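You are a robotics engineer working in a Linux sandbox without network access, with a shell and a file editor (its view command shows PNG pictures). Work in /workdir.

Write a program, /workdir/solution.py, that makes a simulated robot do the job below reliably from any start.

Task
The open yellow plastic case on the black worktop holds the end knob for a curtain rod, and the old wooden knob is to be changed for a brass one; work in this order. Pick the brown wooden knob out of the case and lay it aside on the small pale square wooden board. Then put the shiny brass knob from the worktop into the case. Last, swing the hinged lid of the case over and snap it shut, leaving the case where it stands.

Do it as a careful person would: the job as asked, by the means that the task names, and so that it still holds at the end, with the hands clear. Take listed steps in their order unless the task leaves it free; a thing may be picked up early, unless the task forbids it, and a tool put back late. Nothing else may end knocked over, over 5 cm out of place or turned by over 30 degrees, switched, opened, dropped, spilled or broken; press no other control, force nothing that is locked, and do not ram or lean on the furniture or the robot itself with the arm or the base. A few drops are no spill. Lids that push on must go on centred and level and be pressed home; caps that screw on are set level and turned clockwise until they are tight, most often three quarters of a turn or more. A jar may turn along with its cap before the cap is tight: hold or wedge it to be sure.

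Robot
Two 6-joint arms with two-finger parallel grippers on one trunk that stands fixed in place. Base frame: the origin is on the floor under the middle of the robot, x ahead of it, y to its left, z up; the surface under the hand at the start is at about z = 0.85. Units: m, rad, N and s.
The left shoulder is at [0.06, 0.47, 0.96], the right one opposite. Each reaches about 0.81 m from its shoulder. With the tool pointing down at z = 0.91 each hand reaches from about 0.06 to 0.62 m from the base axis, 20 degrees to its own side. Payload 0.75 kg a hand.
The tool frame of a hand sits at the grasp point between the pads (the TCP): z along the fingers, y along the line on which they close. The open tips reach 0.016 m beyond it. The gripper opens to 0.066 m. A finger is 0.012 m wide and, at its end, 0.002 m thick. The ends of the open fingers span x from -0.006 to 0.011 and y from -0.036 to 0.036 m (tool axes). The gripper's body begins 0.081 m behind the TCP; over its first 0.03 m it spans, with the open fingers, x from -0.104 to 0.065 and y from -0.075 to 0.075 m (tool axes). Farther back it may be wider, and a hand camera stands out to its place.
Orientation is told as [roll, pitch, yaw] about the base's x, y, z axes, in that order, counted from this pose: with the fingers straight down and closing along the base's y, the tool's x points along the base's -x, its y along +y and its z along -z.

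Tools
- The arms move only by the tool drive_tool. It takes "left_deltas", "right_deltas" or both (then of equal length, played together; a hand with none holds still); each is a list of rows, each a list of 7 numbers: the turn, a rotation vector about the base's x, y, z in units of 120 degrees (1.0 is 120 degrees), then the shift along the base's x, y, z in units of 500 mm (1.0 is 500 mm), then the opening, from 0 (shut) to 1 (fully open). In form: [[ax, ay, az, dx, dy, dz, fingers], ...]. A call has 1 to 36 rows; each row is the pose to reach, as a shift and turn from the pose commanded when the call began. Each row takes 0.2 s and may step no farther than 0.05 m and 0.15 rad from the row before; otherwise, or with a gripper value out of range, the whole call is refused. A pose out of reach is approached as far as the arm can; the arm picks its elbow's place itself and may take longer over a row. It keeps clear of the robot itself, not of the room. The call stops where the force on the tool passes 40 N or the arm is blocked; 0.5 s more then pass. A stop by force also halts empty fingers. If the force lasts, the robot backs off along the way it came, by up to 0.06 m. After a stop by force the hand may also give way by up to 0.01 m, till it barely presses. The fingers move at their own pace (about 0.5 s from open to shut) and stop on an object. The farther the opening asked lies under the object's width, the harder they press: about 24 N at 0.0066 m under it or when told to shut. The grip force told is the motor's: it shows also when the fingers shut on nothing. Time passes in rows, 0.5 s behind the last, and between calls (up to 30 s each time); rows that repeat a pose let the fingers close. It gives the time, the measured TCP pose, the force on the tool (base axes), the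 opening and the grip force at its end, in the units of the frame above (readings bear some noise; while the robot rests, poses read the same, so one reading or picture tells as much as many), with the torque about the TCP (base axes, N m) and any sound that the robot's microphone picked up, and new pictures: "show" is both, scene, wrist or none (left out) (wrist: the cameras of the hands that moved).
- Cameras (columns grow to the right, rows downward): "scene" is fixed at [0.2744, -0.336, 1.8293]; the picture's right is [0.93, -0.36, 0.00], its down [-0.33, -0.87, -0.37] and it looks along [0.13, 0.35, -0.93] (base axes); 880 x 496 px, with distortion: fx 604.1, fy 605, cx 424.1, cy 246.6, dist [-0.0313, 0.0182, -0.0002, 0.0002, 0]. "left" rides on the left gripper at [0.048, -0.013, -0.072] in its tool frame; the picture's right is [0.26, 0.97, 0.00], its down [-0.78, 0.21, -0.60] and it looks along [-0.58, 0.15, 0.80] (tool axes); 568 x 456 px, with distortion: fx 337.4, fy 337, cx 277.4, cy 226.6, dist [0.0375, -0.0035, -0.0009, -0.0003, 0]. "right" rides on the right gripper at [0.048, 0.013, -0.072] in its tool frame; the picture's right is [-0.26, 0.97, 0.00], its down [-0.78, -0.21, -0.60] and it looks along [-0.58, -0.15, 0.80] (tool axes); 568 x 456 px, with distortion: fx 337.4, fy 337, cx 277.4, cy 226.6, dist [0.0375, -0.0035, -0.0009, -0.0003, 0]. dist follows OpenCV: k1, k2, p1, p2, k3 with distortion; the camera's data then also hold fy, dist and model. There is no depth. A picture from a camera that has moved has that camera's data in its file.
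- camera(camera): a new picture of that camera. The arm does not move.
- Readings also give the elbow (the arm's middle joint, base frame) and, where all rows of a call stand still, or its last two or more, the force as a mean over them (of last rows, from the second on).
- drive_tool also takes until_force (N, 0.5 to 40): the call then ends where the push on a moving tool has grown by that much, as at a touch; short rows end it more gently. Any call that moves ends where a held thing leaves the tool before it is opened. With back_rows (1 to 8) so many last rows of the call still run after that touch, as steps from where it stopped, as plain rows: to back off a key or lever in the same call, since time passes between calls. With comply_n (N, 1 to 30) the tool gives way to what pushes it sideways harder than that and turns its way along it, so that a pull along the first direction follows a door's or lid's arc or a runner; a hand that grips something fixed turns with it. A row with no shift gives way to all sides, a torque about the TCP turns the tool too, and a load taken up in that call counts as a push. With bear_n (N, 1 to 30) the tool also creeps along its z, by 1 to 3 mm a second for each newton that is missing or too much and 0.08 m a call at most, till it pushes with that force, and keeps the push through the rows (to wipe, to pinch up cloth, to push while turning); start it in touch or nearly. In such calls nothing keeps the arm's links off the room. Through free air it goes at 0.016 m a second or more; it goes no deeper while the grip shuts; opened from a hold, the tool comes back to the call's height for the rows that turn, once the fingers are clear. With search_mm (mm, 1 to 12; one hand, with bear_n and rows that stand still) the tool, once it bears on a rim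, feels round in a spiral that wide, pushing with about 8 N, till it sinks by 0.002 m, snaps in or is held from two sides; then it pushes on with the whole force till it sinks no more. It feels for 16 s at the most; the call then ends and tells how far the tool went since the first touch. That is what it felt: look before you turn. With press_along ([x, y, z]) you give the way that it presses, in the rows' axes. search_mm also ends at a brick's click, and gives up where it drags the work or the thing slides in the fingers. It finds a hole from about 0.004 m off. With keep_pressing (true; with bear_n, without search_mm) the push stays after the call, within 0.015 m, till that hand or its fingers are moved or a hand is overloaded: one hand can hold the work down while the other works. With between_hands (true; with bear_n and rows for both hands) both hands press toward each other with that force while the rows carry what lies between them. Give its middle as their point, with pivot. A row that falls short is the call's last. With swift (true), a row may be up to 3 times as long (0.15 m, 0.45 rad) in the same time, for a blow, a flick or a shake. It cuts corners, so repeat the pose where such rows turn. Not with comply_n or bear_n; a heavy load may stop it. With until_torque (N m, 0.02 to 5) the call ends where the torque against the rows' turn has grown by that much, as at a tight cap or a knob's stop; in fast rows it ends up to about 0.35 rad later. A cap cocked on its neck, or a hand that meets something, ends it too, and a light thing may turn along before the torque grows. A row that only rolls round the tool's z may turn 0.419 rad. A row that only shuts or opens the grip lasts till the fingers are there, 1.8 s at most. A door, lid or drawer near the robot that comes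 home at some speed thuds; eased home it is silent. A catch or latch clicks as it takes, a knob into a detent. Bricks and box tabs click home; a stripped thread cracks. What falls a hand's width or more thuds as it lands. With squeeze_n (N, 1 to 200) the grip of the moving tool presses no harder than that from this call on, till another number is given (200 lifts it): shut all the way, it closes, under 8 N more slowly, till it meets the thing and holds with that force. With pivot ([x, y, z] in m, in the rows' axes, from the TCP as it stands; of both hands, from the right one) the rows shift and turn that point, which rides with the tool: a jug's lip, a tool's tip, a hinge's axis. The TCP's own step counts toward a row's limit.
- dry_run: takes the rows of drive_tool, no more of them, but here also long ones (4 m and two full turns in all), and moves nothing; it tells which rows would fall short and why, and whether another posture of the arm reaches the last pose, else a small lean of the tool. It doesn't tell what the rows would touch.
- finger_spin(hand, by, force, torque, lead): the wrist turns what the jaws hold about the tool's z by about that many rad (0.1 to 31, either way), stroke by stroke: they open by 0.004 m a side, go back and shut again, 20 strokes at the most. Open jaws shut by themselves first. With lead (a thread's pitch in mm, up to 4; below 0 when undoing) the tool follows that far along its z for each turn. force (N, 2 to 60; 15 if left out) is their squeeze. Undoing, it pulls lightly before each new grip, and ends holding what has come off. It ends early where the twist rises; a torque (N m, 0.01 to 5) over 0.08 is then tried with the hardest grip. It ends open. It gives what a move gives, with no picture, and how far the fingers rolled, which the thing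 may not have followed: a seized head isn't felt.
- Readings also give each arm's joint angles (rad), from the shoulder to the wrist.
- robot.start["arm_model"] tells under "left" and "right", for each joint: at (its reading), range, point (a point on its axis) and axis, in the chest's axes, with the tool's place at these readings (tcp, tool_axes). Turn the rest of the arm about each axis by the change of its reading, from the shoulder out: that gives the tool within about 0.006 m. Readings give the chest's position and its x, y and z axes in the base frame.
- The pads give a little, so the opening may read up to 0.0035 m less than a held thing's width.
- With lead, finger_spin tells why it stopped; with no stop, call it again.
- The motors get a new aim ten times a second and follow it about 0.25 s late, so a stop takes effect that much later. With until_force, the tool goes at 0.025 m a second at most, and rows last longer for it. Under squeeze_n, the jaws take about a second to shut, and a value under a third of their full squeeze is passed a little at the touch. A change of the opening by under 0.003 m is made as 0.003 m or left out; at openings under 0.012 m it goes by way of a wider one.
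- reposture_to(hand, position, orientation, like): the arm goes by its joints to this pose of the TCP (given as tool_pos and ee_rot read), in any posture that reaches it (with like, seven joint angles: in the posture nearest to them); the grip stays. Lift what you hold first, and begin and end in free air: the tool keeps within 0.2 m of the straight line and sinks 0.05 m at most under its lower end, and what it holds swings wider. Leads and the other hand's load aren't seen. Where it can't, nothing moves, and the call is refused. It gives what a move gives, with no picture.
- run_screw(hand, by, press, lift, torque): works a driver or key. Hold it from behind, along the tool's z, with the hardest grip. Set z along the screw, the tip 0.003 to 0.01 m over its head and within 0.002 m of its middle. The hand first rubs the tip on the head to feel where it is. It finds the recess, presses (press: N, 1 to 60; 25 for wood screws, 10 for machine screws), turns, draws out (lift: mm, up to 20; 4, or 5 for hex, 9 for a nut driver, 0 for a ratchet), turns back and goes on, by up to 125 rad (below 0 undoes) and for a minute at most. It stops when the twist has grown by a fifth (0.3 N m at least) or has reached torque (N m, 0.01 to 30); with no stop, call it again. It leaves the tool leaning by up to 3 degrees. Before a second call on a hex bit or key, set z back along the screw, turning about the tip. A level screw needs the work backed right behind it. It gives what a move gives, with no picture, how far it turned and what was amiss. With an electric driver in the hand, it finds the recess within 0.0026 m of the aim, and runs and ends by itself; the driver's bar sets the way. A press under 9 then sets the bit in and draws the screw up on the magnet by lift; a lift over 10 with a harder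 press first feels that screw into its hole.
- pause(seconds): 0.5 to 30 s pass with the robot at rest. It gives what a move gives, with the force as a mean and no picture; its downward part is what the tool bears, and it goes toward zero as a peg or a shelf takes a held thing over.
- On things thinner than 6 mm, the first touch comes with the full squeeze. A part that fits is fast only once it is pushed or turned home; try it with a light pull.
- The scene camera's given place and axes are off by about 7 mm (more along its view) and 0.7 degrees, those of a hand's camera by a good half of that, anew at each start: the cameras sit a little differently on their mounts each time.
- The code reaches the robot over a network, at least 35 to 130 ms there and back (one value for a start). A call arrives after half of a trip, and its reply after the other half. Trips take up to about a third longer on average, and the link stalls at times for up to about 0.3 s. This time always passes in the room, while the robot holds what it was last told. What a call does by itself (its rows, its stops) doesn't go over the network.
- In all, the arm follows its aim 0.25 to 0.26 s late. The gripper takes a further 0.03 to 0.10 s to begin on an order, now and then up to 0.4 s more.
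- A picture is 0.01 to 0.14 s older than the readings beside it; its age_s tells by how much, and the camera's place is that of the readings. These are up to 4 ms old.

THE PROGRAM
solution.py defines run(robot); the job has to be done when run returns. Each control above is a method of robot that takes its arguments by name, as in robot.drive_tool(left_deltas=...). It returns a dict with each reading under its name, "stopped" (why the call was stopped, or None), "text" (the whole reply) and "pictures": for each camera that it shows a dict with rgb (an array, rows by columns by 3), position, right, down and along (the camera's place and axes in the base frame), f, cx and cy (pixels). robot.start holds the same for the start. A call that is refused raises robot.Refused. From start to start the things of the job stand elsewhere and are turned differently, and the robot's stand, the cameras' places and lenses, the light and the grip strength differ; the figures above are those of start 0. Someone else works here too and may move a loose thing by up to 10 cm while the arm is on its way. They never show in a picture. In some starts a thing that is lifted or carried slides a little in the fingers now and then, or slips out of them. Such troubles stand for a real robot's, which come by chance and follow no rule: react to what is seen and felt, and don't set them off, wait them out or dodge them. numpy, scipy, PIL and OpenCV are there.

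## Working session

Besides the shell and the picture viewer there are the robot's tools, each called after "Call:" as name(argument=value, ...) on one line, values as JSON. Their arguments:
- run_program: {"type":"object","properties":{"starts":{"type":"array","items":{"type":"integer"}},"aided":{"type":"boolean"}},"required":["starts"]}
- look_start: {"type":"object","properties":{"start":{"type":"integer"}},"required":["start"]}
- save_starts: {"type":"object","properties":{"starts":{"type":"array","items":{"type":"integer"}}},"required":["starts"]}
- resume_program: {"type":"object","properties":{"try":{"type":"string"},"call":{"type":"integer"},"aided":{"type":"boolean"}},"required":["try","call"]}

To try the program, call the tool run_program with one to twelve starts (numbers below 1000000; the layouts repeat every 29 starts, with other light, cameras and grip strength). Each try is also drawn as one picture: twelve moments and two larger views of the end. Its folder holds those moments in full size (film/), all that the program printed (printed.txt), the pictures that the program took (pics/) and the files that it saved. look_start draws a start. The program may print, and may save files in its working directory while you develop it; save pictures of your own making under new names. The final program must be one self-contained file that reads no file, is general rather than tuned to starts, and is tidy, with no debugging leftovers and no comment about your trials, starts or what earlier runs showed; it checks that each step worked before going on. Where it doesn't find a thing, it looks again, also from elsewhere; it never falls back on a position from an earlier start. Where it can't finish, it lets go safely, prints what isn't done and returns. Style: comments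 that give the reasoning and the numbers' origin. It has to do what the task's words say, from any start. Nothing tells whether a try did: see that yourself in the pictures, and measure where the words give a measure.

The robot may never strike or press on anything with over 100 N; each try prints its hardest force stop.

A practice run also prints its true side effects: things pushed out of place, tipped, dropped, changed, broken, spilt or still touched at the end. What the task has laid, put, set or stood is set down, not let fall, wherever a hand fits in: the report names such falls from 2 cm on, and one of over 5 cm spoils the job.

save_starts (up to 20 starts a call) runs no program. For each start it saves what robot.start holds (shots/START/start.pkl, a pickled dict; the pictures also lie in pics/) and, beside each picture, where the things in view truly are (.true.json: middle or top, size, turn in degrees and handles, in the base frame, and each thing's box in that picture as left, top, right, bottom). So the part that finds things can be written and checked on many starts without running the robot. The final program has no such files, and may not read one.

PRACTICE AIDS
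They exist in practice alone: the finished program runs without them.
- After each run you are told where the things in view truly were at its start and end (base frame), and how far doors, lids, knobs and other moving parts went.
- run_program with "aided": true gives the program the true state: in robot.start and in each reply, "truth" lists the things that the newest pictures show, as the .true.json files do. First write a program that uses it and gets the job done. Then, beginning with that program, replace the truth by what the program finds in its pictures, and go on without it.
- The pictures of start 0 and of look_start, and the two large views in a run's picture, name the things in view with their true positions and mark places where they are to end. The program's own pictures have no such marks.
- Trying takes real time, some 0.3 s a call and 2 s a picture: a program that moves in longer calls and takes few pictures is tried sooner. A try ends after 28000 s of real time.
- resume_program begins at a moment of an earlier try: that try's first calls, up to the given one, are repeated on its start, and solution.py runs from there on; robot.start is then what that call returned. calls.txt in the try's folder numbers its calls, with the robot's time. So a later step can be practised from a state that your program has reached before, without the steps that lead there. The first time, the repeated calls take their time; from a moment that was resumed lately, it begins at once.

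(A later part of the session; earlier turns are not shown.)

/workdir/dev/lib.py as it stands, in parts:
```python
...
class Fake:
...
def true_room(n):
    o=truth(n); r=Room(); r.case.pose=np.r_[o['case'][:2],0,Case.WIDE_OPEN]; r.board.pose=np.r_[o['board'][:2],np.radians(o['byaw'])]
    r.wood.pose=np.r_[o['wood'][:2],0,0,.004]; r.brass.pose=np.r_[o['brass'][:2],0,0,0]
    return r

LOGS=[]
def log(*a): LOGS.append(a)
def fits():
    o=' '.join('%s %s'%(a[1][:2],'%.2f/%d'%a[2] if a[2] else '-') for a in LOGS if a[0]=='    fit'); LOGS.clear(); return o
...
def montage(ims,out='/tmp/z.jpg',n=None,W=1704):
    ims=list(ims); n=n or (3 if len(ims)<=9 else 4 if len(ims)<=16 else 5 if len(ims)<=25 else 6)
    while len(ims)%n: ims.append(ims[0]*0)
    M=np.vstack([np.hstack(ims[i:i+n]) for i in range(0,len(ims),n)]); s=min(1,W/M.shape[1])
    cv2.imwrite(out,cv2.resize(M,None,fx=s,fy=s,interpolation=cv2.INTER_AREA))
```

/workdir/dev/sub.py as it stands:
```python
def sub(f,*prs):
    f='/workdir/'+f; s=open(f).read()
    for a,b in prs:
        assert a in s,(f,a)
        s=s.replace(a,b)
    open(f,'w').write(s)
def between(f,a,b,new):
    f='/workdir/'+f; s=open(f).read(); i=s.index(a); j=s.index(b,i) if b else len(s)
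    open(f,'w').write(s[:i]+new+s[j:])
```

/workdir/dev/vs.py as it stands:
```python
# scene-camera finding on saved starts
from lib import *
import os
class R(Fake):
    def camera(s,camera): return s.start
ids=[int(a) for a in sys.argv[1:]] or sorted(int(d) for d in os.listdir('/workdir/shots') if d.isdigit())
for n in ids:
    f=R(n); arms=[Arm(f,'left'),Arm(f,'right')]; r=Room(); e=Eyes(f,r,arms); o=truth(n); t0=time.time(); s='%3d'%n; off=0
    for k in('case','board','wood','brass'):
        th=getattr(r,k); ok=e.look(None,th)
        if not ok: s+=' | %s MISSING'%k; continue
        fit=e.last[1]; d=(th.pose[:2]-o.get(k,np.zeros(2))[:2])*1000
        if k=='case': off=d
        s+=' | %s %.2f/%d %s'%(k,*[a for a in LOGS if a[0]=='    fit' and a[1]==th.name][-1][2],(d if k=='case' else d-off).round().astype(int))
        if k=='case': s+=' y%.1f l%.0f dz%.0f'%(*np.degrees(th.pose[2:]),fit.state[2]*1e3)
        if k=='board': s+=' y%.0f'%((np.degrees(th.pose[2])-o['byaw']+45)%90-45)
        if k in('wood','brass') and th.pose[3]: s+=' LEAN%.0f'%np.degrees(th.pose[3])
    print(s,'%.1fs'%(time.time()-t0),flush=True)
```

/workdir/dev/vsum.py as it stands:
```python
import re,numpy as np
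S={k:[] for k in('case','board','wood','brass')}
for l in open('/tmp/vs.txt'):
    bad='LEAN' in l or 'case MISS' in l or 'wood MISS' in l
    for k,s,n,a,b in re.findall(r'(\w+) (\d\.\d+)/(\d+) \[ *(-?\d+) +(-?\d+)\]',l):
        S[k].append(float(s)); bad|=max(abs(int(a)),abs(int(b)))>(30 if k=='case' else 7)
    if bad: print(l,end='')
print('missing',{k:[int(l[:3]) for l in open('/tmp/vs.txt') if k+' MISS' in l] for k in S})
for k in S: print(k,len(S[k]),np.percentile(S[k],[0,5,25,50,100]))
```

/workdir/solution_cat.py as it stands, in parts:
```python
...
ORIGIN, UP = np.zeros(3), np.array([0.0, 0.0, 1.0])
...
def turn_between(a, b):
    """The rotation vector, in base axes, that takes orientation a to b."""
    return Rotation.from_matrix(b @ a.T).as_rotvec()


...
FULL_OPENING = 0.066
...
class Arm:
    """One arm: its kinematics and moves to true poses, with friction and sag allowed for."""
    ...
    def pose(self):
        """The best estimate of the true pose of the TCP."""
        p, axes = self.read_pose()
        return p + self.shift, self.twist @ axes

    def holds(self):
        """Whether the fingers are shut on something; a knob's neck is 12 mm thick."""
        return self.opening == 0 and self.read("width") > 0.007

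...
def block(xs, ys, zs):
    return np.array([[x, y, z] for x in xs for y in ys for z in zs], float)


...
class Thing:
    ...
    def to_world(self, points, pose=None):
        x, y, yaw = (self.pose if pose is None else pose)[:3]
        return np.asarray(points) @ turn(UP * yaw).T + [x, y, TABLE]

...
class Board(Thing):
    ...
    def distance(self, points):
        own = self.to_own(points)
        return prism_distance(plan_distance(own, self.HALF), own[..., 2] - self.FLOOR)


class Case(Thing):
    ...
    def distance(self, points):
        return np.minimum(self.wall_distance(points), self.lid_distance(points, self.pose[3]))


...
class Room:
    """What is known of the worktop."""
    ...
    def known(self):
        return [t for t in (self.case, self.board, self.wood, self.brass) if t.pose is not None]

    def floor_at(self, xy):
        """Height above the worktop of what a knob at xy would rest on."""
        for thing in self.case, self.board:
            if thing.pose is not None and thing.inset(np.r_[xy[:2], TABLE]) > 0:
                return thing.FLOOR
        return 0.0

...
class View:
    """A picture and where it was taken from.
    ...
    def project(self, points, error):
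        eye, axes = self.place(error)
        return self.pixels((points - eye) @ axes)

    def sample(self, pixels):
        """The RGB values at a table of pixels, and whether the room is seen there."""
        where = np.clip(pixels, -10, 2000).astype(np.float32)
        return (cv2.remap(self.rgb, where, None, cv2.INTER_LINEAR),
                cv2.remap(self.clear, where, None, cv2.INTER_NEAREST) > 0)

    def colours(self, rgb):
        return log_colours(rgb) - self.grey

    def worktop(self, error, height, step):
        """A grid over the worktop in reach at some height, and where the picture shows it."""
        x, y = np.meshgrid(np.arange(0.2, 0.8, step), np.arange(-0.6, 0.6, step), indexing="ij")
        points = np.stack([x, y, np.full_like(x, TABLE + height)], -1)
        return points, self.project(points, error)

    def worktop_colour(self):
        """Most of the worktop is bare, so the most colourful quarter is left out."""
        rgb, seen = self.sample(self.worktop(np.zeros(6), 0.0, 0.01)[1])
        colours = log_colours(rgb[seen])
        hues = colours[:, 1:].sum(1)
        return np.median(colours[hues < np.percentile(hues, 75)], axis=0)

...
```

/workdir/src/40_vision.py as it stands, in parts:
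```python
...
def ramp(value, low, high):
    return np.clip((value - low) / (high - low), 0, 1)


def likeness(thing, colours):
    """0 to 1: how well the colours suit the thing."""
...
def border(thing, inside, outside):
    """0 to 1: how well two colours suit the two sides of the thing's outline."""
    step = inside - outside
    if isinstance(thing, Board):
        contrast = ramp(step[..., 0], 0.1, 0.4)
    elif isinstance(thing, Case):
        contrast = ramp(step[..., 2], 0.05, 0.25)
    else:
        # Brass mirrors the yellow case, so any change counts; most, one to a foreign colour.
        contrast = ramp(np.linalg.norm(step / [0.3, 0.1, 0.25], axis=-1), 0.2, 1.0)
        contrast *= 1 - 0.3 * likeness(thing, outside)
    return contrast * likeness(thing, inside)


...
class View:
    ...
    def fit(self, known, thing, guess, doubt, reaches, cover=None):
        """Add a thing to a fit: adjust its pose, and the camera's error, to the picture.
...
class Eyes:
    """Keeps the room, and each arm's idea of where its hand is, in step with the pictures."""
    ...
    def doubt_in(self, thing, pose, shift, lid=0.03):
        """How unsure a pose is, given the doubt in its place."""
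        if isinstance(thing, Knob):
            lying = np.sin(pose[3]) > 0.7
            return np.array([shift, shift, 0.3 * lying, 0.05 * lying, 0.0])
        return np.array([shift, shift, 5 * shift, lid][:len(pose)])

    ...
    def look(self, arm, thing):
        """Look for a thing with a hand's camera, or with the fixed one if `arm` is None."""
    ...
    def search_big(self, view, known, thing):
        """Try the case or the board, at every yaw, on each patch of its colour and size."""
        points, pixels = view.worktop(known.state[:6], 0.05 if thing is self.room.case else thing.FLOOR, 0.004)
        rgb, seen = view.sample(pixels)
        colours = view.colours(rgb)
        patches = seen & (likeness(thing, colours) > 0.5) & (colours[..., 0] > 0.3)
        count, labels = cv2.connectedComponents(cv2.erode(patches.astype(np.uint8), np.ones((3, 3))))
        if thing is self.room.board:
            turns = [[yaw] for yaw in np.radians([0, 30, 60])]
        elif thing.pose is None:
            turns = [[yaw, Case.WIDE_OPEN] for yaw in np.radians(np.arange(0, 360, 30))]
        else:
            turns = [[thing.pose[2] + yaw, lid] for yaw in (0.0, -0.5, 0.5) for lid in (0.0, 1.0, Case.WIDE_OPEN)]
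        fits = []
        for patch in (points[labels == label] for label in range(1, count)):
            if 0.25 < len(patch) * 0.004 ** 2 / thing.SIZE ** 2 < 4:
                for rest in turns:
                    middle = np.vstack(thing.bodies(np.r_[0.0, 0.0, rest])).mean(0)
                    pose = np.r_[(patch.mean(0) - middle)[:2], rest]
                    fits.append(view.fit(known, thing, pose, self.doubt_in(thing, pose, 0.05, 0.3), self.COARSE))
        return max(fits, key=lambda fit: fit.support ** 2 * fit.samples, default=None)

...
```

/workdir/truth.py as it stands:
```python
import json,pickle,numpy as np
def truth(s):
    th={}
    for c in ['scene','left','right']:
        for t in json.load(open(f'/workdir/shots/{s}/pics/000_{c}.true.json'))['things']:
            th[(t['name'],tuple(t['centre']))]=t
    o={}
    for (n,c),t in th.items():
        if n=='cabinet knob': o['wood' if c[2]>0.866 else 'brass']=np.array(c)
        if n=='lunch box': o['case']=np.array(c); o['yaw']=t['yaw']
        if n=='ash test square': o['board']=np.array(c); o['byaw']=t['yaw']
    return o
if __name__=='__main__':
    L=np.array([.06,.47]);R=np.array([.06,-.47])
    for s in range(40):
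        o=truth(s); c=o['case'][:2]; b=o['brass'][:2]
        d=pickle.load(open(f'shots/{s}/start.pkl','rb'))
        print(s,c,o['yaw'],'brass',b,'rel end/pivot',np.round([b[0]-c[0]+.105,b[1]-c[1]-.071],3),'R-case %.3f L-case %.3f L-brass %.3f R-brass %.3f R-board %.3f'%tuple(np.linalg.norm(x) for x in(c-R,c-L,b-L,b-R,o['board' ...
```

View /tmp/z.jpg

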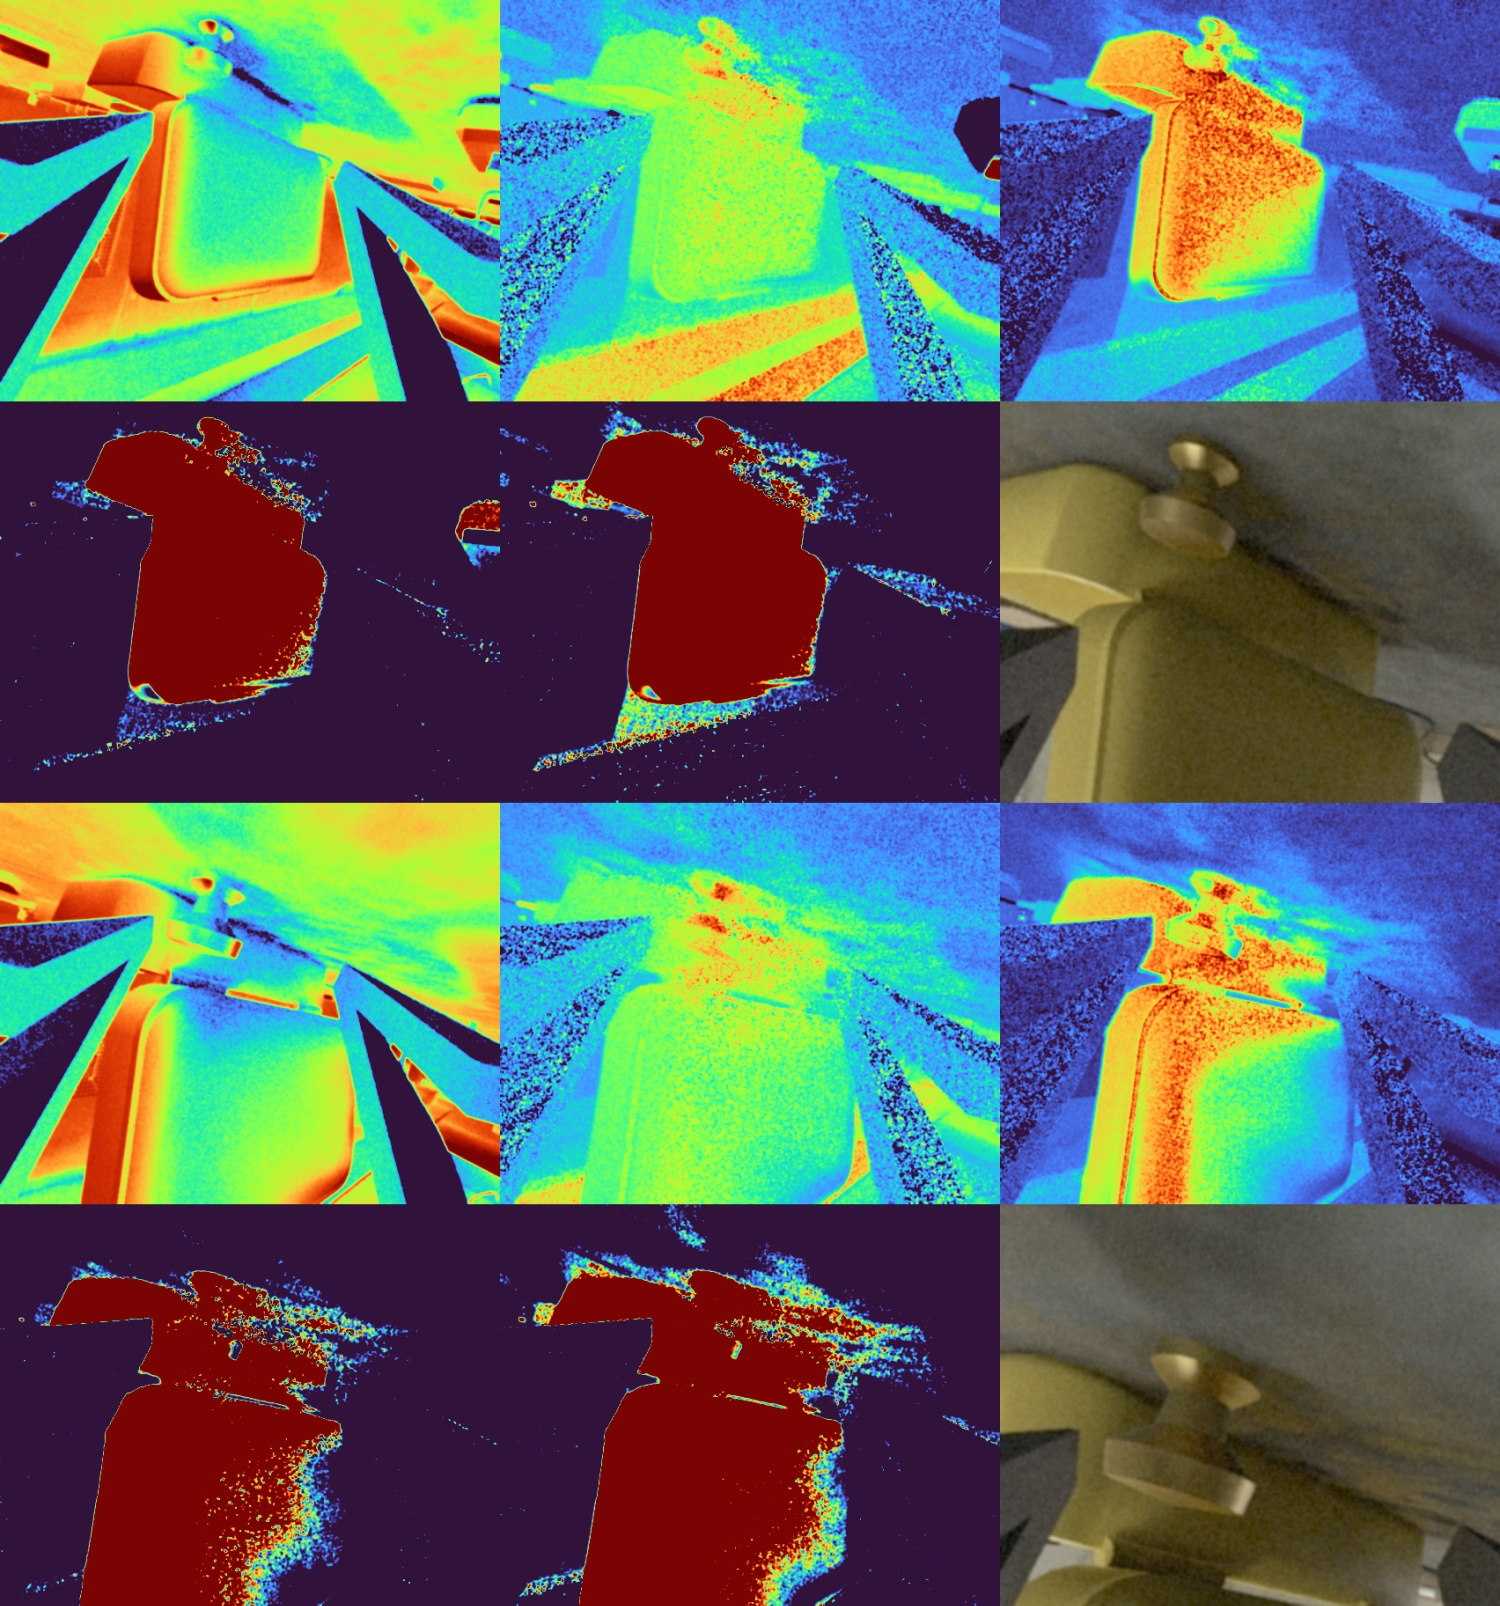

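```bash
cd /workdir/dev; python3 - <<'EOF'
from sub import *
sub('src/40_vision.py',("        contrast = ramp(step[..., 2], 0.05, 0.25)\n","        contrast = ramp(step[..., 2], 0.05, 0.25) * (1 - 0.7 * likeness(thing, outside))\n"))
EOF
cat > ds.py <<'EOF'
# dataset of views with knobs at their true places (fits seeded by the truth)
from lib import *
import copy
D=[]
for d in sys.argv[2:]:
    L=pickle.load(open(f'/workdir/runs/{d}/log.pkl','rb'))
    class R:
        start=L[0][2]
        def camera(s,camera): return s.now
    f=R(); arms={s:Arm(f,s) for s in('left','right')}; r=Room(); e=Eyes(f,r,list(arms.values())); T={}
    for i,(n,k,o) in enumerate(L):
        if n=='drive_tool':
            s='left' if 'left_deltas' in k else 'right'; a=arms[s]; a.reading=o; a.opening=k[s+'_deltas'][-1][-1]*FULL_OPENING
        if n!='camera': continue
        f.now=o; cam=k['camera']; tr=o.get('truth',[])
        for t in tr: T[t['name']]=t
        knobs=[t for t in tr if t['name']=='cabinet knob']
        if cam=='scene': e.look(None,r.case); continue
        a=arms[cam]; p,ax=a.pose(); LOGS.clear(); e.look(a,r.case if not a.holds() else min((r.case,r.board),key=lambda t:np.linalg.norm(t.pose[:2]-p[:2]))); v,known=e.last
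        line='%s %3d %s %s tw %s'%(d,i,cam[0],fits(),np.degrees(turn_between(np.eye(3),a.twist)).round(1))
        if not a.holds() and a.opening>0 and knobs:
            aim=p+ax[:,2]*.06; t=min(knobs,key=lambda t:np.linalg.norm(t['centre']-aim)); c=np.array(t['centre'])
            off=r.case.pose[:2]-T['lunch box']['centre'][:2]; best=None
            for kn in r.wood,r.brass:
              for dx,dy in product((0,-.008,.008),repeat=2):
                g=np.r_[c[:2]+off+[dx,dy],0,0,r.floor_at(c[:2]+off)]; ft=v.fit(known,kn,g,e.doubt_in(kn,g,.02),e.FINE,r.case)
                if ft.samples>30 and (best is None or ft.support>best[0].support): best=ft,kn
            if best:
                ft,kn=best; g=ft.state[ft.slots[kn]]
                line+=' | %s %.2f/%d err %s dist %.0f tilt %.0f'%(kn.name[:4],ft.support,ft.samples,((g[:2]-off-c[:2])*1e3).round(),np.linalg.norm(c-p)*1e3,np.degrees(np.arccos(-ax[2,2])))
                D.append(dict(run=d,i=i,pic=v.picture,grey=v.grey,clear=v.clear,eye=v.eye,axes=v.axes,pivot=v.pivot,known=(known.state,known.moves),knob=kn.name,pose=g,case=r.case.pose.copy(),board=r.board.pose.copy(),sup=ft.support))
        print(line,flush=True)
pickle.dump(D,open(sys.argv[1],'wb'))
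EOF
python3 ds.py /tmp/d1.pkl 008_start1 008_start17 009_start46 009_start28 > /tmp/d1.txt 2>&1 & python3 ds.py /tmp/d2.pkl 009_start8 009_start9 009_start43 009_start33 011_start28 > /tmp/d2.txt 2>&1; wait; cat /tmp/d1.txt /tmp/d2.txt | cut -c5- | sed 's/start//; s/pa 0.00\/0 //; s/ye 0.00\/0 //; s/  */ /g' | head -230
```

```text
1 8 r ye 0.88/125 tw [-1.1 0.3 -0.3] | wood 0.94/72 err [-0. 1.] dist 115 tilt 25
1 10 r ye 0.83/78 tw [-0.8 0.6 0.2] | wood 0.90/67 err [-0. 1.] dist 93 tilt 26
1 12 r ye 0.86/99 tw [-1.1 0.8 0.2] | wood 0.92/78 err [0. 1.] dist 124 tilt 26
1 14 r ye 0.84/67 tw [-0.7 0.1 -0.7] | wood 0.92/79 err [0. 1.] dist 117 tilt 44
1 16 r ye 0.91/45 tw [-0.5 0.3 -0.7] | wood 0.92/81 err [ 2. -0.] dist 57 tilt 43
1 18 r ye 0.99/18 tw [-0.6 0.3 -0.7] | wood 0.84/81 err [4. 1.] dist 25 tilt 44
1 20 r ye 0.92/20 tw [-0.8 0.3 -0.7] | wood 0.68/82 err [-1. -1.] dist 14 tilt 43
1 26 r pa 0.99/39 tw [-0.7 -0.8 -0.5]
1 28 r pa 1.00/38 tw [-0.5 -0.8 -0.6]
1 35 r ye - pa 0.95/45 tw [-0.5 -0.6 -0.7] | wood 0.82/78 err [ 5. -1.] dist 114 tilt 46
1 39 l ye 0.83/82 pa 0.13/50 tw [ 2.3 -5.5 -2.6] | bras 0.90/76 err [-6. -4.] dist 113 tilt 31
1 41 l ye 0.89/45 pa 0.08/49 tw [ 1.9 -5.9 -3.3] | bras 0.78/77 err [-4. -5.] dist 61 tilt 31
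1 43 l ye 0.81/47 pa 0.09/47 tw [ 2.4 -6.3 -3.9] | bras 0.85/83 err [-3. -3.] dist 28 tilt 31
1 45 l ye 0.88/43 pa 0.11/46 tw [ 2.5 -6. -3.8] | bras 0.84/83 err [-4. -2.] dist 8 tilt 31
1 52 l ye 0.87/44 tw [ 1.1 -4.4 -5.5]
1 54 l ye 0.99/32 tw [ 1.3 -3.9 -5.7]
1 60 l ye 0.84/69 tw [ 1.3 -3.9 -5.9] | bras 0.63/79 err [ 0. -0.] dist 103 tilt 35
1 66 l ye 0.94/59 tw [ 2.3 -4.8 -4.3]
1 73 r ye 0.71/36 tw [-1.3 0.1 -0. ]
1 77 r ye 0.71/46 tw [-1.1 0.3 -0.1]
17 8 r ye 0.87/111 tw [-0.5 -1.8 0.5] | wood 0.95/71 err [0. 0.] dist 116 tilt 20
17 10 r ye 0.83/70 tw [-0.4 -1.8 0.6] | wood 0.97/74 err [1. 1.] dist 67 tilt 20
17 12 r ye 0.78/65 tw [-0.2 -1.8 0.8] | wood 0.90/76 err [-0. 0.] dist 28 tilt 20
17 14 r ye 0.60/65 tw [ 0.2 -1.9 1. ] | wood 0.85/82 err [-1. -1.] dist 12 tilt 20
17 19 r ye 0.20/21 pa 1.00/38 tw [-0.8 -2.3 0.5]
17 21 r ye 0.43/28 pa 1.00/50 tw [-0.8 -1.7 1.1]
17 27 r ye 0.65/106 pa 1.00/57 tw [-1.8 -1.1 0.7] | wood 0.91/72 err [3. 3.] dist 116 tilt 20
17 31 l ye 0.80/89 pa 0.82/26 tw [ 1.4 -0.5 -0.4] | bras 0.65/77 err [ 1. -8.] dist 114 tilt 60
17 33 l ye 0.58/109 pa 0.79/22 tw [ 1.5 -0.1 -0.5] | bras 0.56/78 err [ 1. -12.] dist 69 tilt 58
17 35 l ye 0.65/106 pa 0.68/22 tw [ 1.6 -0.1 -0.5] | bras 0.58/78 err [-0. -1.] dist 36 tilt 59
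17 37 l ye 0.58/100 pa 0.48/20 tw [ 1.4 -0.2 -0.6] | bras 0.57/78 err [-1. 1.] dist 17 tilt 58
17 43 l ye - pa 0.87/53 tw [ 1. -0.1 -1.7]
17 45 l ye 0.64/21 pa 0.88/52 tw [ 1.2 0. -1.1]
17 51 l ye 0.86/40 pa 0.88/54 tw [ 2.2 0.4 -0.2] | wood 0.00/52 err [0. 0.] dist 344 tilt 60
17 54 r ye 0.93/73 tw [ 0.8 -2. 0.8] | wood 0.00/74 err [0. 0.] dist 131 tilt 22
17 56 r ye 0.82/62 tw [ 0.3 -1.9 2.2] | wood 0.00/74 err [0. 0.] dist 91 tilt 22
17 58 r ye 0.75/53 tw [ 0.9 -1.8 1.5] | wood 0.00/78 err [0. 0.] dist 57 tilt 22
17 60 r ye 0.66/50 tw [ 1.1 -1.9 1.2] | wood 0.00/85 err [0. 0.] dist 39 tilt 22
17 64 r ye 0.91/76 tw [ 1.1 -2. 0.7] | wood 0.00/71 err [0. 0.] dist 142 tilt 22
17 66 r ye 0.89/80 tw [ 1.3 -2.2 0.3] | wood 0.00/71 err [0. 0.] dist 146 tilt 22
17 68 r ye 0.87/62 tw [ 0.9 -1.9 1. ] | wood 0.00/75 err [0. 0.] dist 93 tilt 22
17 70 r ye 0.76/51 tw [ 0.9 -1.8 1.4] | wood 0.00/80 err [0. 0.] dist 62 tilt 22
17 72 r ye 0.71/48 tw [ 1.2 -1.9 1.3] | wood 0.00/82 err [0. 0.] dist 40 tilt 22
17 76 r ye 0.92/78 tw [ 1.1 -1.9 0.6] | wood 0.00/71 err [0. 0.] dist 141 tilt 21
17 78 r ye 0.89/81 tw [ 1. -2.1 0.4] | wood 0.00/71 err [0. 0.] dist 147 tilt 22
17 80 r ye 0.87/62 tw [ 0.8 -1.9 1. ] | wood 0.00/75 err [0. 0.] dist 94 tilt 22
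17 82 r ye 0.76/54 tw [ 1. -1.9 1.1] | wood 0.00/79 err [0. 0.] dist 59 tilt 22
17 84 r ye 0.71/48 tw [ 1.2 -1.9 1.3] | wood 0.00/81 err [0. 0.] dist 40 tilt 22
17 88 r ye 0.93/73 tw [ 0.9 -1.9 0.7] | wood 0.00/73 err [0. 0.] dist 139 tilt 21
17 90 r ye 0.88/85 tw [ 1. -2. 0.5] | wood 0.00/72 err [0. 0.] dist 147 tilt 22
17 92 r ye 0.89/62 tw [ 0.8 -1.9 1. ] | wood 0.00/75 err [0. 0.] dist 95 tilt 22
17 94 r ye 0.75/53 tw [ 1.1 -1.8 1.2] | wood 0.00/77 err [0. 0.] dist 59 tilt 22
17 96 r ye 0.68/45 tw [ 1.3 -1.9 1.1] | wood 0.00/83 err [0. 0.] dist 41 tilt 22
17 100 r ye 0.92/73 tw [ 0.9 -1.9 0.7] | wood 0.00/72 err [0. 0.] dist 139 tilt 22
17 102 r ye 0.88/80 tw [ 1. -2.1 0.5] | wood 0.00/73 err [0. 0.] dist 147 tilt 22
17 104 r ye 0.88/62 tw [ 0.7 -1.9 1. ] | wood 0.00/74 err [0. 0.] dist 97 tilt 22
17 106 r ye 0.78/55 tw [ 1.1 -1.8 1.3] | wood 0.00/79 err [0. 0.] dist 56 tilt 22
17 108 r ye 0.71/49 tw [ 1.4 -1.9 1.2] | wood 0.00/83 err [0. 0.] dist 40 tilt 22
17 112 r ye 0.91/72 tw [ 1. -1.9 0.7] | wood 0.00/72 err [0. 0.] dist 141 tilt 21
17 114 r ye 0.86/79 tw [ 1. -2.1 0.4] | wood 0.00/71 err [0. 0.] dist 148 tilt 22
17 116 r ye 0.86/61 tw [ 0.6 -2. 1.1] | wood 0.00/73 err [0. 0.] dist 92 tilt 22
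17 118 r ye 0.78/49 tw [ 0.7 -2. 1.4] | wood 0.00/78 err [0. 0.] dist 60 tilt 22
17 120 r ye 0.71/49 tw [ 1. -2. 1.2] | wood 0.00/83 err [0. 0.] dist 40 tilt 22
17 124 r ye 0.92/75 tw [ 1. -2. 0.7] | wood 0.00/74 err [0. 0.] dist 137 tilt 22
17 126 r ye 0.88/81 tw [ 1.1 -2. 0.4] | wood 0.00/73 err [0. 0.] dist 148 tilt 22
17 128 r ye 0.89/65 tw [ 0.9 -1.8 1. ] | wood 0.00/75 err [0. 0.] dist 97 tilt 22
17 130 r ye 0.80/52 tw [ 1.2 -2. 1.3] | wood 0.00/79 err [0. 0.] dist 57 tilt 22
17 132 r ye 0.73/48 tw [ 1.3 -2. 1.4] | wood 0.00/80 err [0. 0.] dist 40 tilt 22
17 136 r ye 0.93/76 tw [ 1. -2. 0.7] | wood 0.00/73 err [0. 0.] dist 142 tilt 22
17 138 r ye 0.89/76 tw [ 1.1 -2.1 0.5] | wood 0.00/70 err [0. 0.] dist 144 tilt 22
17 140 r ye 0.86/64 tw [ 0.8 -1.9 1. ] | wood 0.00/73 err [0. 0.] dist 97 tilt 22
17 142 r ye 0.78/54 tw [ 1.1 -1.9 1.4] | wood 0.00/79 err [0. 0.] dist 55 tilt 22
17 144 r ye 0.72/45 tw [ 1. -1.8 1.1] | wood 0.00/81 err [0. 0.] dist 41 tilt 22
17 148 r ye 0.92/74 tw [ 1. -1.8 0.7] | wood 0.00/71 err [0. 0.] dist 139 tilt 22
17 150 r ye 0.88/80 tw [ 1.1 -2.1 0.3] | wood 0.00/71 err [0. 0.] dist 149 tilt 22
17 152 r ye 0.86/64 tw [ 0.8 -1.9 1. ] | wood 0.00/75 err [0. 0.] dist 96 tilt 22
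17 154 r ye 0.77/53 tw [ 1.2 -1.8 1.2] | wood 0.00/78 err [0. 0.] dist 57 tilt 22
17 156 r ye 0.70/47 tw [ 1. -1.9 1.1] | wood 0.00/80 err [0. 0.] dist 38 tilt 22
17 160 r ye 0.92/75 tw [ 0.8 -2. 0.9] | wood 0.00/72 err [0. 0.] dist 141 tilt 22
17 162 r ye 0.90/78 tw [ 0.8 -2.1 0.6] | wood 0.00/70 err [0. 0.] dist 146 tilt 22
17 164 r ye 0.89/62 tw [ 0.7 -1.9 1.1] | wood 0.00/74 err [0. 0.] dist 94 tilt 22
17 166 r ye 0.77/51 tw [ 1.3 -1.9 1.1] | wood 0.00/78 err [0. 0.] dist 56 tilt 22
17 168 r ye 0.71/46 tw [ 1.2 -1.8 1.1] | wood 0.00/80 err [0. 0.] dist 41 tilt 22
17 172 r ye 0.91/74 tw [ 1. -1.9 0.7] | wood 0.00/71 err [0. 0.] dist 142 tilt 21
17 174 r ye 0.88/81 tw [ 1.1 -2. 0.5] | wood 0.00/70 err [0. 0.] dist 147 tilt 22
17 176 r ye 0.87/63 tw [ 0.8 -1.9 1.1] | wood 0.00/75 err [0. 0.] dist 96 tilt 22
17 178 r ye 0.75/54 tw [ 0.9 -1.8 1.3] | wood 0.00/80 err [0. 0.] dist 59 tilt 22
17 180 r ye 0.70/50 tw [ 1.2 -2. 1.3] | wood 0.00/80 err [0. 0.] dist 38 tilt 22
46 8 r ye 0.88/123 tw [-1.4 -2.2 -0.3] | wood 0.95/70 err [-0. 0.] dist 117 tilt 19
46 10 r ye 0.84/75 tw [-1.3 -2.4 -0.4] | wood 0.96/72 err [-0. 0.] dist 71 tilt 20
46 12 r ye 0.80/66 tw [-1.1 -2.3 -0.4] | bras 0.16/41 err [-14. 11.] dist 69 tilt 19
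46 14 r ye 0.87/101 tw [-1.2 -2.6 -0.5] | wood 0.96/73 err [-1. -1.] dist 128 tilt 19
46 16 r ye 0.82/69 tw [-0.6 -2. 0.3] | wood 0.93/73 err [-0. -1.] dist 123 tilt 35
46 18 r ye 0.93/50 tw [-0.5 -1.9 0.5] | wood 0.92/76 err [-0. -2.] dist 66 tilt 33
46 20 r ye 0.81/19 tw [-0.7 -1.9 0.6] | wood 0.91/80 err [ 2. -3.] dist 31 tilt 33
46 22 r ye 0.81/19 tw [ 0.1 -1.9 0.4] | wood 0.84/70 err [ 3. -1.] dist 14 tilt 34
46 28 r pa 0.99/36 tw [ 0.2 -1.8 1.3]
46 30 r pa 1.00/40 tw [ 0.4 -1.4 1.6]
46 35 r ye - pa 1.00/45 tw [ 0.4 -1.3 1.5] | wood 0.90/74 err [ 0. -1.] dist 119 tilt 34
46 39 l ye 0.95/78 pa 0.95/4 tw [ 1.2 -1.3 0.5] | bras 0.93/52 err [ 2. -0.] dist 261 tilt 19
46 41 l ye 0.76/93 pa 0.78/38 tw [ 1.7 -0.7 -1.5] | bras 0.63/77 err [2. 4.] dist 113 tilt 59
46 43 l ye 0.61/107 pa 0.74/34 tw [ 2. -0.2 -1.8] | bras 0.58/78 err [2. 1.] dist 51 tilt 58
46 45 l ye 0.61/105 pa 0.70/32 tw [ 2. 0. -1.7] | bras 0.57/76 err [2. 1.] dist 21 tilt 58
46 47 l ye 0.58/98 pa 0.43/32 tw [ 1.9 0. -2.1] | bras 0.58/74 err [1. 4.] dist 10 tilt 58
46 53 l ye - tw [ 1.9 0. -2.1]
46 55 l ye - tw [ 1.9 0. -2.1]
46 62 l ye 0.84/74 pa 0.00/2 tw [ 0.1 -0.2 -3. ] | bras 0.76/77 err [-1. 4.] dist 104 tilt 60
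46 65 r ye 0.80/110 tw [ 0.4 -1.5 1.1] | bras 0.88/69 err [1. 2.] dist 118 tilt 20
46 67 r ye 0.82/88 tw [ 0.5 -1.4 1.3] | bras 0.88/73 err [1. 2.] dist 68 tilt 22
46 69 r ye 0.78/66 tw [ 0.6 -1.3 1.4] | bras 0.79/75 err [0. 2.] dist 31 tilt 21
46 71 r ye 0.73/58 tw [ 1. -1.1 1.4] | bras 0.73/79 err [1. 2.] dist 15 tilt 21
46 76 r ye 0.76/20 tw [ 1.2 -1.3 1.4]
46 78 r ye 0.32/24 tw [ 1.2 -1.3 1.4]
46 83 r ye 0.79/53 tw [ 2.1 -0.7 3.5]
46 88 l ye 0.39/36 pa 0.48/59 tw [ 0.1 -0.2 -3. ]
46 96 r ye 0.82/39 tw [-1.6 -2.5 1.2]
46 103 r ye 0.83/42 tw [-1.7 -2.5 0.8]
28 8 r ye 0.78/117 tw [1.1 1.4 0.4] | wood 0.90/79 err [1. 0.] dist 120 tilt 40
28 10 r ye 0.81/87 tw [1.4 1.5 0.7] | wood 0.90/80 err [ 1. -0.] dist 65 tilt 39
28 12 r ye 0.88/45 tw [1.1 1.6 0.9] | wood 0.81/71 err [-2. -5.] dist 30 tilt 40
28 14 r ye 0.86/41 tw [1.1 1.6 1.1] | wood 0.74/75 err [-1. -3.] dist 13 tilt 39
28 20 r pa 0.99/47 tw [ 0.5 1.9 -0. ]
28 22 r pa 0.97/45 tw [-0.2 1.7 -0.5]
28 27 r ye - pa 1.00/53 tw [-0.1 2. -0.4] | wood 0.83/79 err [ 7. -3.] dist 117 tilt 39
28 32 l ye 0.57/96 pa 0.91/17 tw [-2.1 1.8 7.2] | bras 0.63/78 err [ 0. -3.] dist 118 tilt 60
28 34 l ye 0.59/82 pa 0.71/9 tw [-1.4 2.5 7.2] | bras 0.61/76 err [-3. 2.] dist 74 tilt 61
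28 36 l ye 0.55/100 pa 0.61/5 tw [-1. 3.1 7.3] | bras 0.58/70 err [ 5. -10.] dist 40 tilt 60
28 38 l ye 0.59/92 pa 0.09/2 tw [-1. 3.3 7.2] | bras 0.55/73 err [ 5. -11.] dist 22 tilt 59
28 48 l ye 0.86/95 pa 0.84/17 tw [-5.9 0.7 1.9]
eback (most recent call last):
le "/workdir/dev/ds.py", line 31, in <module>
D.append(dict(run=d,i=i,pic=v.picture,grey=v.grey,clear=v.clear,eye=v.eye,axes=v.axes,pivot=v.pivot,known=(known.state,known.moves),knob=kn.name,pose=g,case=r.case.pose.copy(),board=r.board.pose.copy(),sup=ft.support))
 ^^^^^^^^^^^^^^^^^
ibuteError: 'NoneType' object has no attribute 'copy'
```

```bash
cd /workdir/dev; sed -i 's/board=r.board.pose.copy(),//' ds.py; sed -i 's/            if best:/            if best and best[0].support>.3:/' ds.py
python3 ds.py /tmp/d1.pkl 008_start1 008_start17 009_start46 009_start28 > /tmp/d1.txt 2>&1 & python3 ds.py /tmp/d2.pkl 009_start8 009_start9 009_start43 009_start33 011_start28 > /tmp/d2.txt 2>&1; wait; cat /tmp/d2.txt | cut -c5- | sed 's/start//; s/pa 0.00\/0 //; s/ye 0.00\/0 //; s/  */ /g' | grep -E 'bras 0\.[0-7]|wood 0\.[0-7]|ye 0\.[0-5]|ye -|pa 0\.[0-5]|rror' | head -70
```

```text
8 13 r ye 0.76/44 pa - tw [ 2.1 0.3 -1.6] | wood 0.76/71 err [ 1. -1.] dist 23 tilt 41
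Error: 'NoneType' object is not subscriptable
```

```bash
cd /workdir/dev; tail -8 /tmp/d2.txt | cut -c1-200; python3 - <<'EOF'
from lib import *
L=pickle.load(open('/workdir/runs/009_start8/log.pkl','rb'))
ims=[o['pictures']['scene']['rgb'][...,::-1] for n,k,o in L if n=='camera' and k['camera']=='scene'][:2]
montage(ims,n=2)
EOF
```

```text
Traceback (most recent call last):
  File "/workdir/dev/ds.py", line 19, in <module>
    a=arms[cam]; p,ax=a.pose(); LOGS.clear(); e.look(a,r.case if not a.holds() else min((r.case,r.board),key=lambda t:np.linalg.norm(t.pose[:2]-p[:2]))); v,known=e.last
                                                                                    ~~~^^^^^^^^^^^^^^^^^^^^^^^^^^^^^^^^^^^^^^^^^^^^^^^^^^^^^^^^^^^^^^^^
  File "/workdir/dev/ds.py", line 19, in <lambda>
    a=arms[cam]; p,ax=a.pose(); LOGS.clear(); e.look(a,r.case if not a.holds() else min((r.case,r.board),key=lambda t:np.linalg.norm(t.pose[:2]-p[:2]))); v,known=e.last
                                                                                                                                     ~~~~~~^^^^
TypeError: 'NoneType' object is not subscriptable
```

View /tmp/z.jpg

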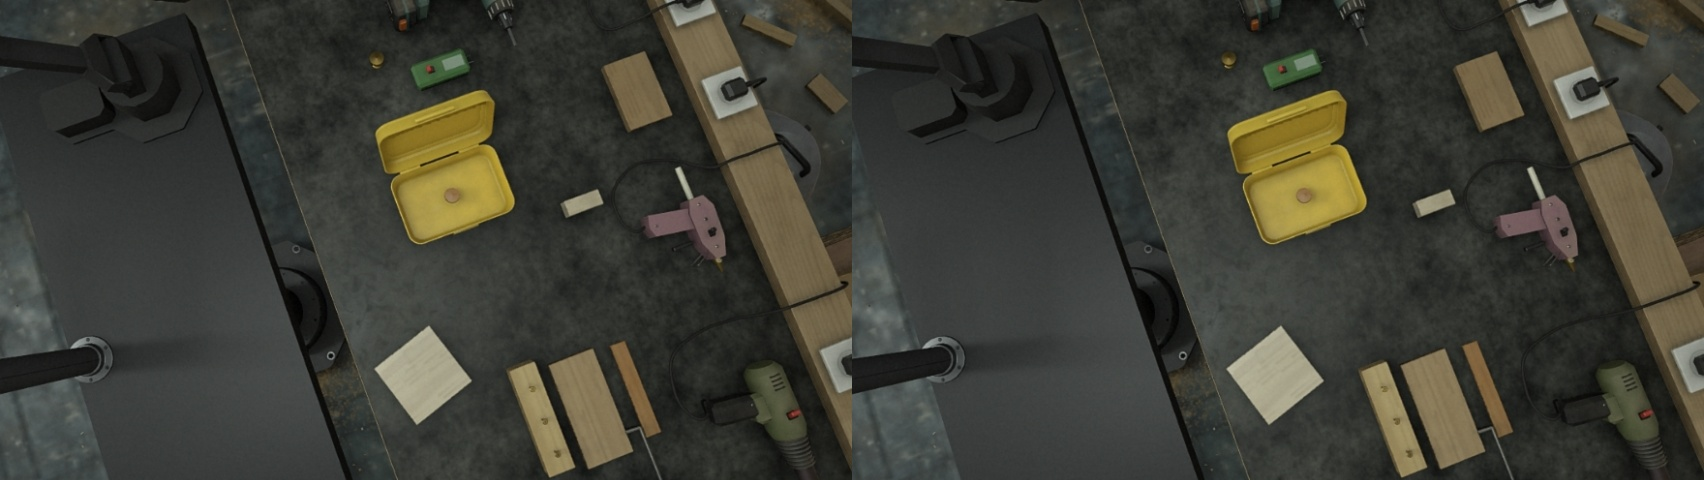

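```bash
cd /workdir/dev; python3 - <<'EOF'
from lib import *
import os
B=[];W=[];C=[]
for n in sorted(int(d) for d in os.listdir('/workdir/shots') if d.isdigit()):
    p=Fake(n).start['pictures']['scene']; v=View(p,ORIGIN); v.grey=v.worktop_colour(); r=true_room(n); z=np.zeros(6)
    def col(t,h,zz): 
        P=t.to_world(block(np.linspace(-h,h,9),np.linspace(-h,h,9),[zz])); return v.colours(v.sample(v.project(P,z)[None])[0][0])
    b=col(r.board,.04,.012); b=b[b[:,0]>.5]
    if len(b)>20: B.append(np.median(b,0))
    C.append(np.median(col(r.case,.04,.004),0))
    pts,px=v.worktop(z,0,.01); rgb,seen=v.sample(px); c=v.colours(rgb); m=seen&(np.abs(c[...,1])<.1)&(np.abs(c[...,2])<.15)&(pts[...,0]>.26)&(r.board.distance(pts)>.03)
    W.append(np.percentile(c[m][:,0],[90,98]))
for a in B,C,W: print(np.percentile(a,[0,5,50,95,100],axis=0).T)
EOF
```

```text
Traceback (most recent call last):
  File "<stdin>", line 5, in <module>
  File "/workdir/dev/lib.py", line 11, in true_room
    r.wood.pose=np.r_[o['wood'][:2],0,0,.004]; r.brass.pose=np.r_[o['brass'][:2],0,0,0]
                                                                  ~^^^^^^^^^
KeyError: 'brass'
```

```bash
cd /workdir/dev; sed -i "s/o\['brass'\]\[:2\],0,0,0\]/o.get('brass',np.zeros(2))[:2],0,0,0]/" lib.py; python3 - <<'EOF'
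from lib import *
import os
B=[];W=[];C=[]
for n in sorted(int(d) for d in os.listdir('/workdir/shots') if d.isdigit()):
    p=Fake(n).start['pictures']['scene']; v=View(p,ORIGIN); v.grey=v.worktop_colour(); z=np.zeros(6)
    try: r=true_room(n)
    except KeyError: continue
    def col(t,h,zz): 
        P=t.to_world(block(np.linspace(-h,h,9),np.linspace(-h,h,9),[zz])); return v.colours(v.sample(v.project(P,z)[None])[0][0])
    b=col(r.board,.04,.012); b=b[b[:,0]>.5]
    if len(b)>20: B.append(np.median(b,0))
    C.append(np.median(col(r.case,.04,.004),0))
    pts,px=v.worktop(z,0,.01); rgb,seen=v.sample(px); c=v.colours(rgb); m=seen&(np.abs(c[...,1])<.1)&(np.abs(c[...,2])<.15)&(pts[...,0]>.26)&(r.board.distance(pts)>.03)
    W.append(np.percentile(c[m][:,0],[90,98]))
for a in B,C,W: print(np.percentile(a,[0,5,50,95,100],axis=0).T)
EOF
```

```text
[[0.965 1.038 1.105 1.192 1.205]
 [0.041 0.06  0.068 0.075 0.079]
 [0.044 0.054 0.069 0.086 0.098]]
[[-0.077  0.713  1.066  1.107  1.129]
 [ 0.139  0.143  0.161  0.176  0.209]
 [ 0.436  0.459  0.615  0.792  0.963]]
[[0.14  0.19  0.234 0.32  0.35 ]
 [0.249 0.3   0.364 0.531 0.741]]
```

```bash
cd /workdir/dev; python3 - <<'EOF'
from sub import *
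sub('src/40_vision.py',("        patches = seen & (likeness(thing, colours) > 0.5) & (colours[..., 0] > 0.3)\n",
"        # Both are three times as light as the worktop, whose sheen makes it 1.7 times at most.\n        patches = seen & (likeness(thing, colours) > 0.5) & (colours[..., 0] > np.log(1.9))\n"))
EOF
python3 vs.py > /tmp/vs.txt & python3 ds.py /tmp/d2.pkl 009_start8 009_start9 009_start43 009_start33 011_start28 > /tmp/d2.txt 2>&1; wait; python3 vsum.py; cat /tmp/d2.txt | cut -c5- | sed 's/start//; s/pa 0.00\/0 //; s/ye 0.00\/0 //; s/  */ /g' | grep -E 'bras 0\.[0-6]|wood 0\.[0-6]|ye 0\.[0-5]|ye -|pa 0\.[0-5]|rror' | head -60
```

```text
  0 | case 0.59/150 [-5  7] y359.4 l104 dz-0 | board 0.97/79 [-2 -1] y-0 | wood MISSING | brass 0.98/27 [2 1] 0.6s
 17 | case 0.95/88 [5 5] y360.0 l105 dz-5 | board 1.00/68 [1 0] y0 | wood MISSING | brass 0.98/27 [-1  0] 0.6s
 46 | case 0.71/145 [ 6 -7] y-0.7 l103 dz-9 | board 0.98/70 [-1  0] y-1 | wood 0.96/30 [0 0] | brass 0.83/20 [ 413 -110] 0.6s
104 | case 0.63/155 [-15  14] y359.8 l105 dz-5 | board 0.98/68 [ 3 -3] y0 | wood 0.85/28 [3 8] | brass MISSING 0.6s
115 | case 0.69/145 [-3 22] y359.5 l106 dz-14 | board 0.98/71 [ 2 -5] y-0 | wood 0.92/31 [1 0] | brass 0.74/21 [   1 -165] 0.6s
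133 | case 0.62/147 [-7  8] y-0.3 l103 dz5 | board 0.54/79 [0 4] y-0 | wood 0.98/19 [ 1 -1] | brass 0.80/19 [337 253] 0.6s
173 | case 0.62/156 [-3  4] y0.5 l103 dz-6 | board 0.97/66 [ 2 -4] y0 | wood 0.87/26 [1 4] | brass 0.73/18 [  -3 -162] 0.6s
missing {'case': [], 'board': [218], 'wood': [0, 17], 'brass': [28, 57, 75, 86, 104, 144, 162, 202, 213]}
case 80 [0.59   0.6095 0.69   0.72   0.95  ]
board 79 [0.54 0.74 0.95 0.98 1.  ]
wood 78 [0.79 0.82 0.86 0.91 0.99]
brass 71 [0.73 0.8  0.9  0.93 0.98]
8 19 r ye 0.57/61 pa 1.00/42 tw [-1.8 1.2 -3.4]
8 21 r ye 0.58/61 pa 0.99/33 tw [-1.8 1.2 -3.3]
8 45 l ye - tw [-0.5 2. 0.1]
8 50 l ye 0.76/90 tw [-0.7 2.6 -0.4] | bras 0.62/73 err [0. 0.] dist 116 tilt 31
8 63 l ye 0.55/29 tw [-1.9 0.4 0.3]
9 18 r ye 0.40/25 pa 0.99/34 tw [-0.1 -3.2 0.9]
9 20 r ye 0.50/24 pa 1.00/39 tw [-1.2 -3.7 1.4]
9 30 r ye - tw [-2.1 -3.3 0.6]
9 32 r ye - tw [-2.1 -3.3 0.6]
9 34 r ye - tw [-2.1 -3.3 0.6]
9 36 r ye - tw [-2.1 -3.3 0.6]
9 38 r ye - tw [-2.1 -3.3 0.6]
9 42 r ye - tw [-2.1 -3.3 0.6]
9 44 r ye - tw [-2.1 -3.3 0.6]
9 46 r ye - tw [-2.1 -3.3 0.6]
9 48 r ye - tw [-2.1 -3.3 0.6]
9 57 r ye 0.33/25 tw [-1.6 -3.4 0.5]
9 62 r ye 0.83/114 tw [-2. -3.7 -0.7] | bras 0.61/82 err [ 0. -0.] dist 109 tilt 42
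9 68 l ye 0.87/55 pa 0.47/44 tw [-1.1 0.5 1.7]
43 20 r ye 0.59/47 tw [-1.1 2. -2.3] | wood 0.84/75 err [0. 2.] dist 9 tilt 19
43 27 r ye 0.59/35 pa 1.00/28 tw [-0.3 2.4 -2.1]
43 54 r ye - tw [-0.2 3.3 -1.6]
43 60 r ye 0.80/118 tw [-0.3 3.3 -0.3] | bras 0.61/82 err [ 0. -1.] dist 109 tilt 45
33 8 r ye 0.56/92 tw [-2.5 -3.6 6.1] | wood 0.95/71 err [ 6. -2.] dist 116 tilt 26
28 20 l ye - tw [-5.1 3.4 3.2] | wood 0.78/72 err [-0. -1.] dist 33 tilt 50
28 22 l ye - tw [-5.1 3.4 3.2] | wood 0.74/72 err [-1. -2.] dist 15 tilt 49
28 36 l ye - pa 1.00/26 tw [-4.3 4.7 3.7] | wood 0.65/58 err [7. 2.] dist 262 tilt 55
28 40 r ye 0.94/26 pa 0.99/46 tw [3.2 0.4 0.3] | wood 0.36/67 err [2. 1.] dist 113 tilt 3
28 42 r ye 0.94/23 pa 1.00/37 tw [2.9 0.7 0.5] | wood 0.35/71 err [3. 2.] dist 67 tilt 3
28 44 r ye - pa 0.96/26 tw [3. 0.8 0.3] | wood 0.40/72 err [7. 1.] dist 30 tilt 3
28 46 r ye - pa 1.00/24 tw [2.9 0.8 0.2] | wood 0.38/74 err [ 7. -0.] dist 9 tilt 3
28 61 r ye 0.72/88 pa 0.99/65 tw [2.1 1.8 0.6] | wood 0.37/67 err [ 4. -2.] dist 111 tilt 3
28 67 l ye 0.62/95 pa 0.95/18 tw [-2.1 3. 8. ] | bras 0.65/80 err [-1. -4.] dist 126 tilt 61
28 69 l ye 0.57/84 pa 0.82/9 tw [-1.8 3.1 7.9] | bras 0.60/79 err [-5. 3.] dist 78 tilt 60
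28 71 l ye 0.57/106 pa 0.74/6 tw [-1.3 3.1 7.6] | bras 0.58/76 err [-3. 1.] dist 41 tilt 60
28 73 l ye 0.60/92 pa 0.00/1 tw [-1.3 3.3 7.5] | bras 0.56/74 err [ 4. -11.] dist 25 tilt 60
28 97 l ye - tw [-3.9 5.1 4.6] | bras 0.83/78 err [ 4. -2.] dist 35 tilt 26
28 99 l ye - tw [-3.9 5.1 4.6] | bras 0.89/82 err [ 3. -3.] dist 16 tilt 26
28 110 l ye - tw [-4.1 5.1 4.5] | bras 0.93/76 err [ 2. -4.] dist 72 tilt 26
28 112 l ye - tw [-4.1 5.1 4.5] | bras 0.87/80 err [ 1. -6.] dist 37 tilt 26
28 114 l ye - tw [-4.1 5.1 4.5] | bras 0.81/81 err [ 2. -7.] dist 19 tilt 26
28 132 l ye 0.78/91 tw [-5.4 2.7 3.6] | bras 0.67/76 err [0. 0.] dist 122 tilt 31
28 137 l ye 0.92/59 pa 0.57/41 tw [-4.8 0.6 5.3]
```

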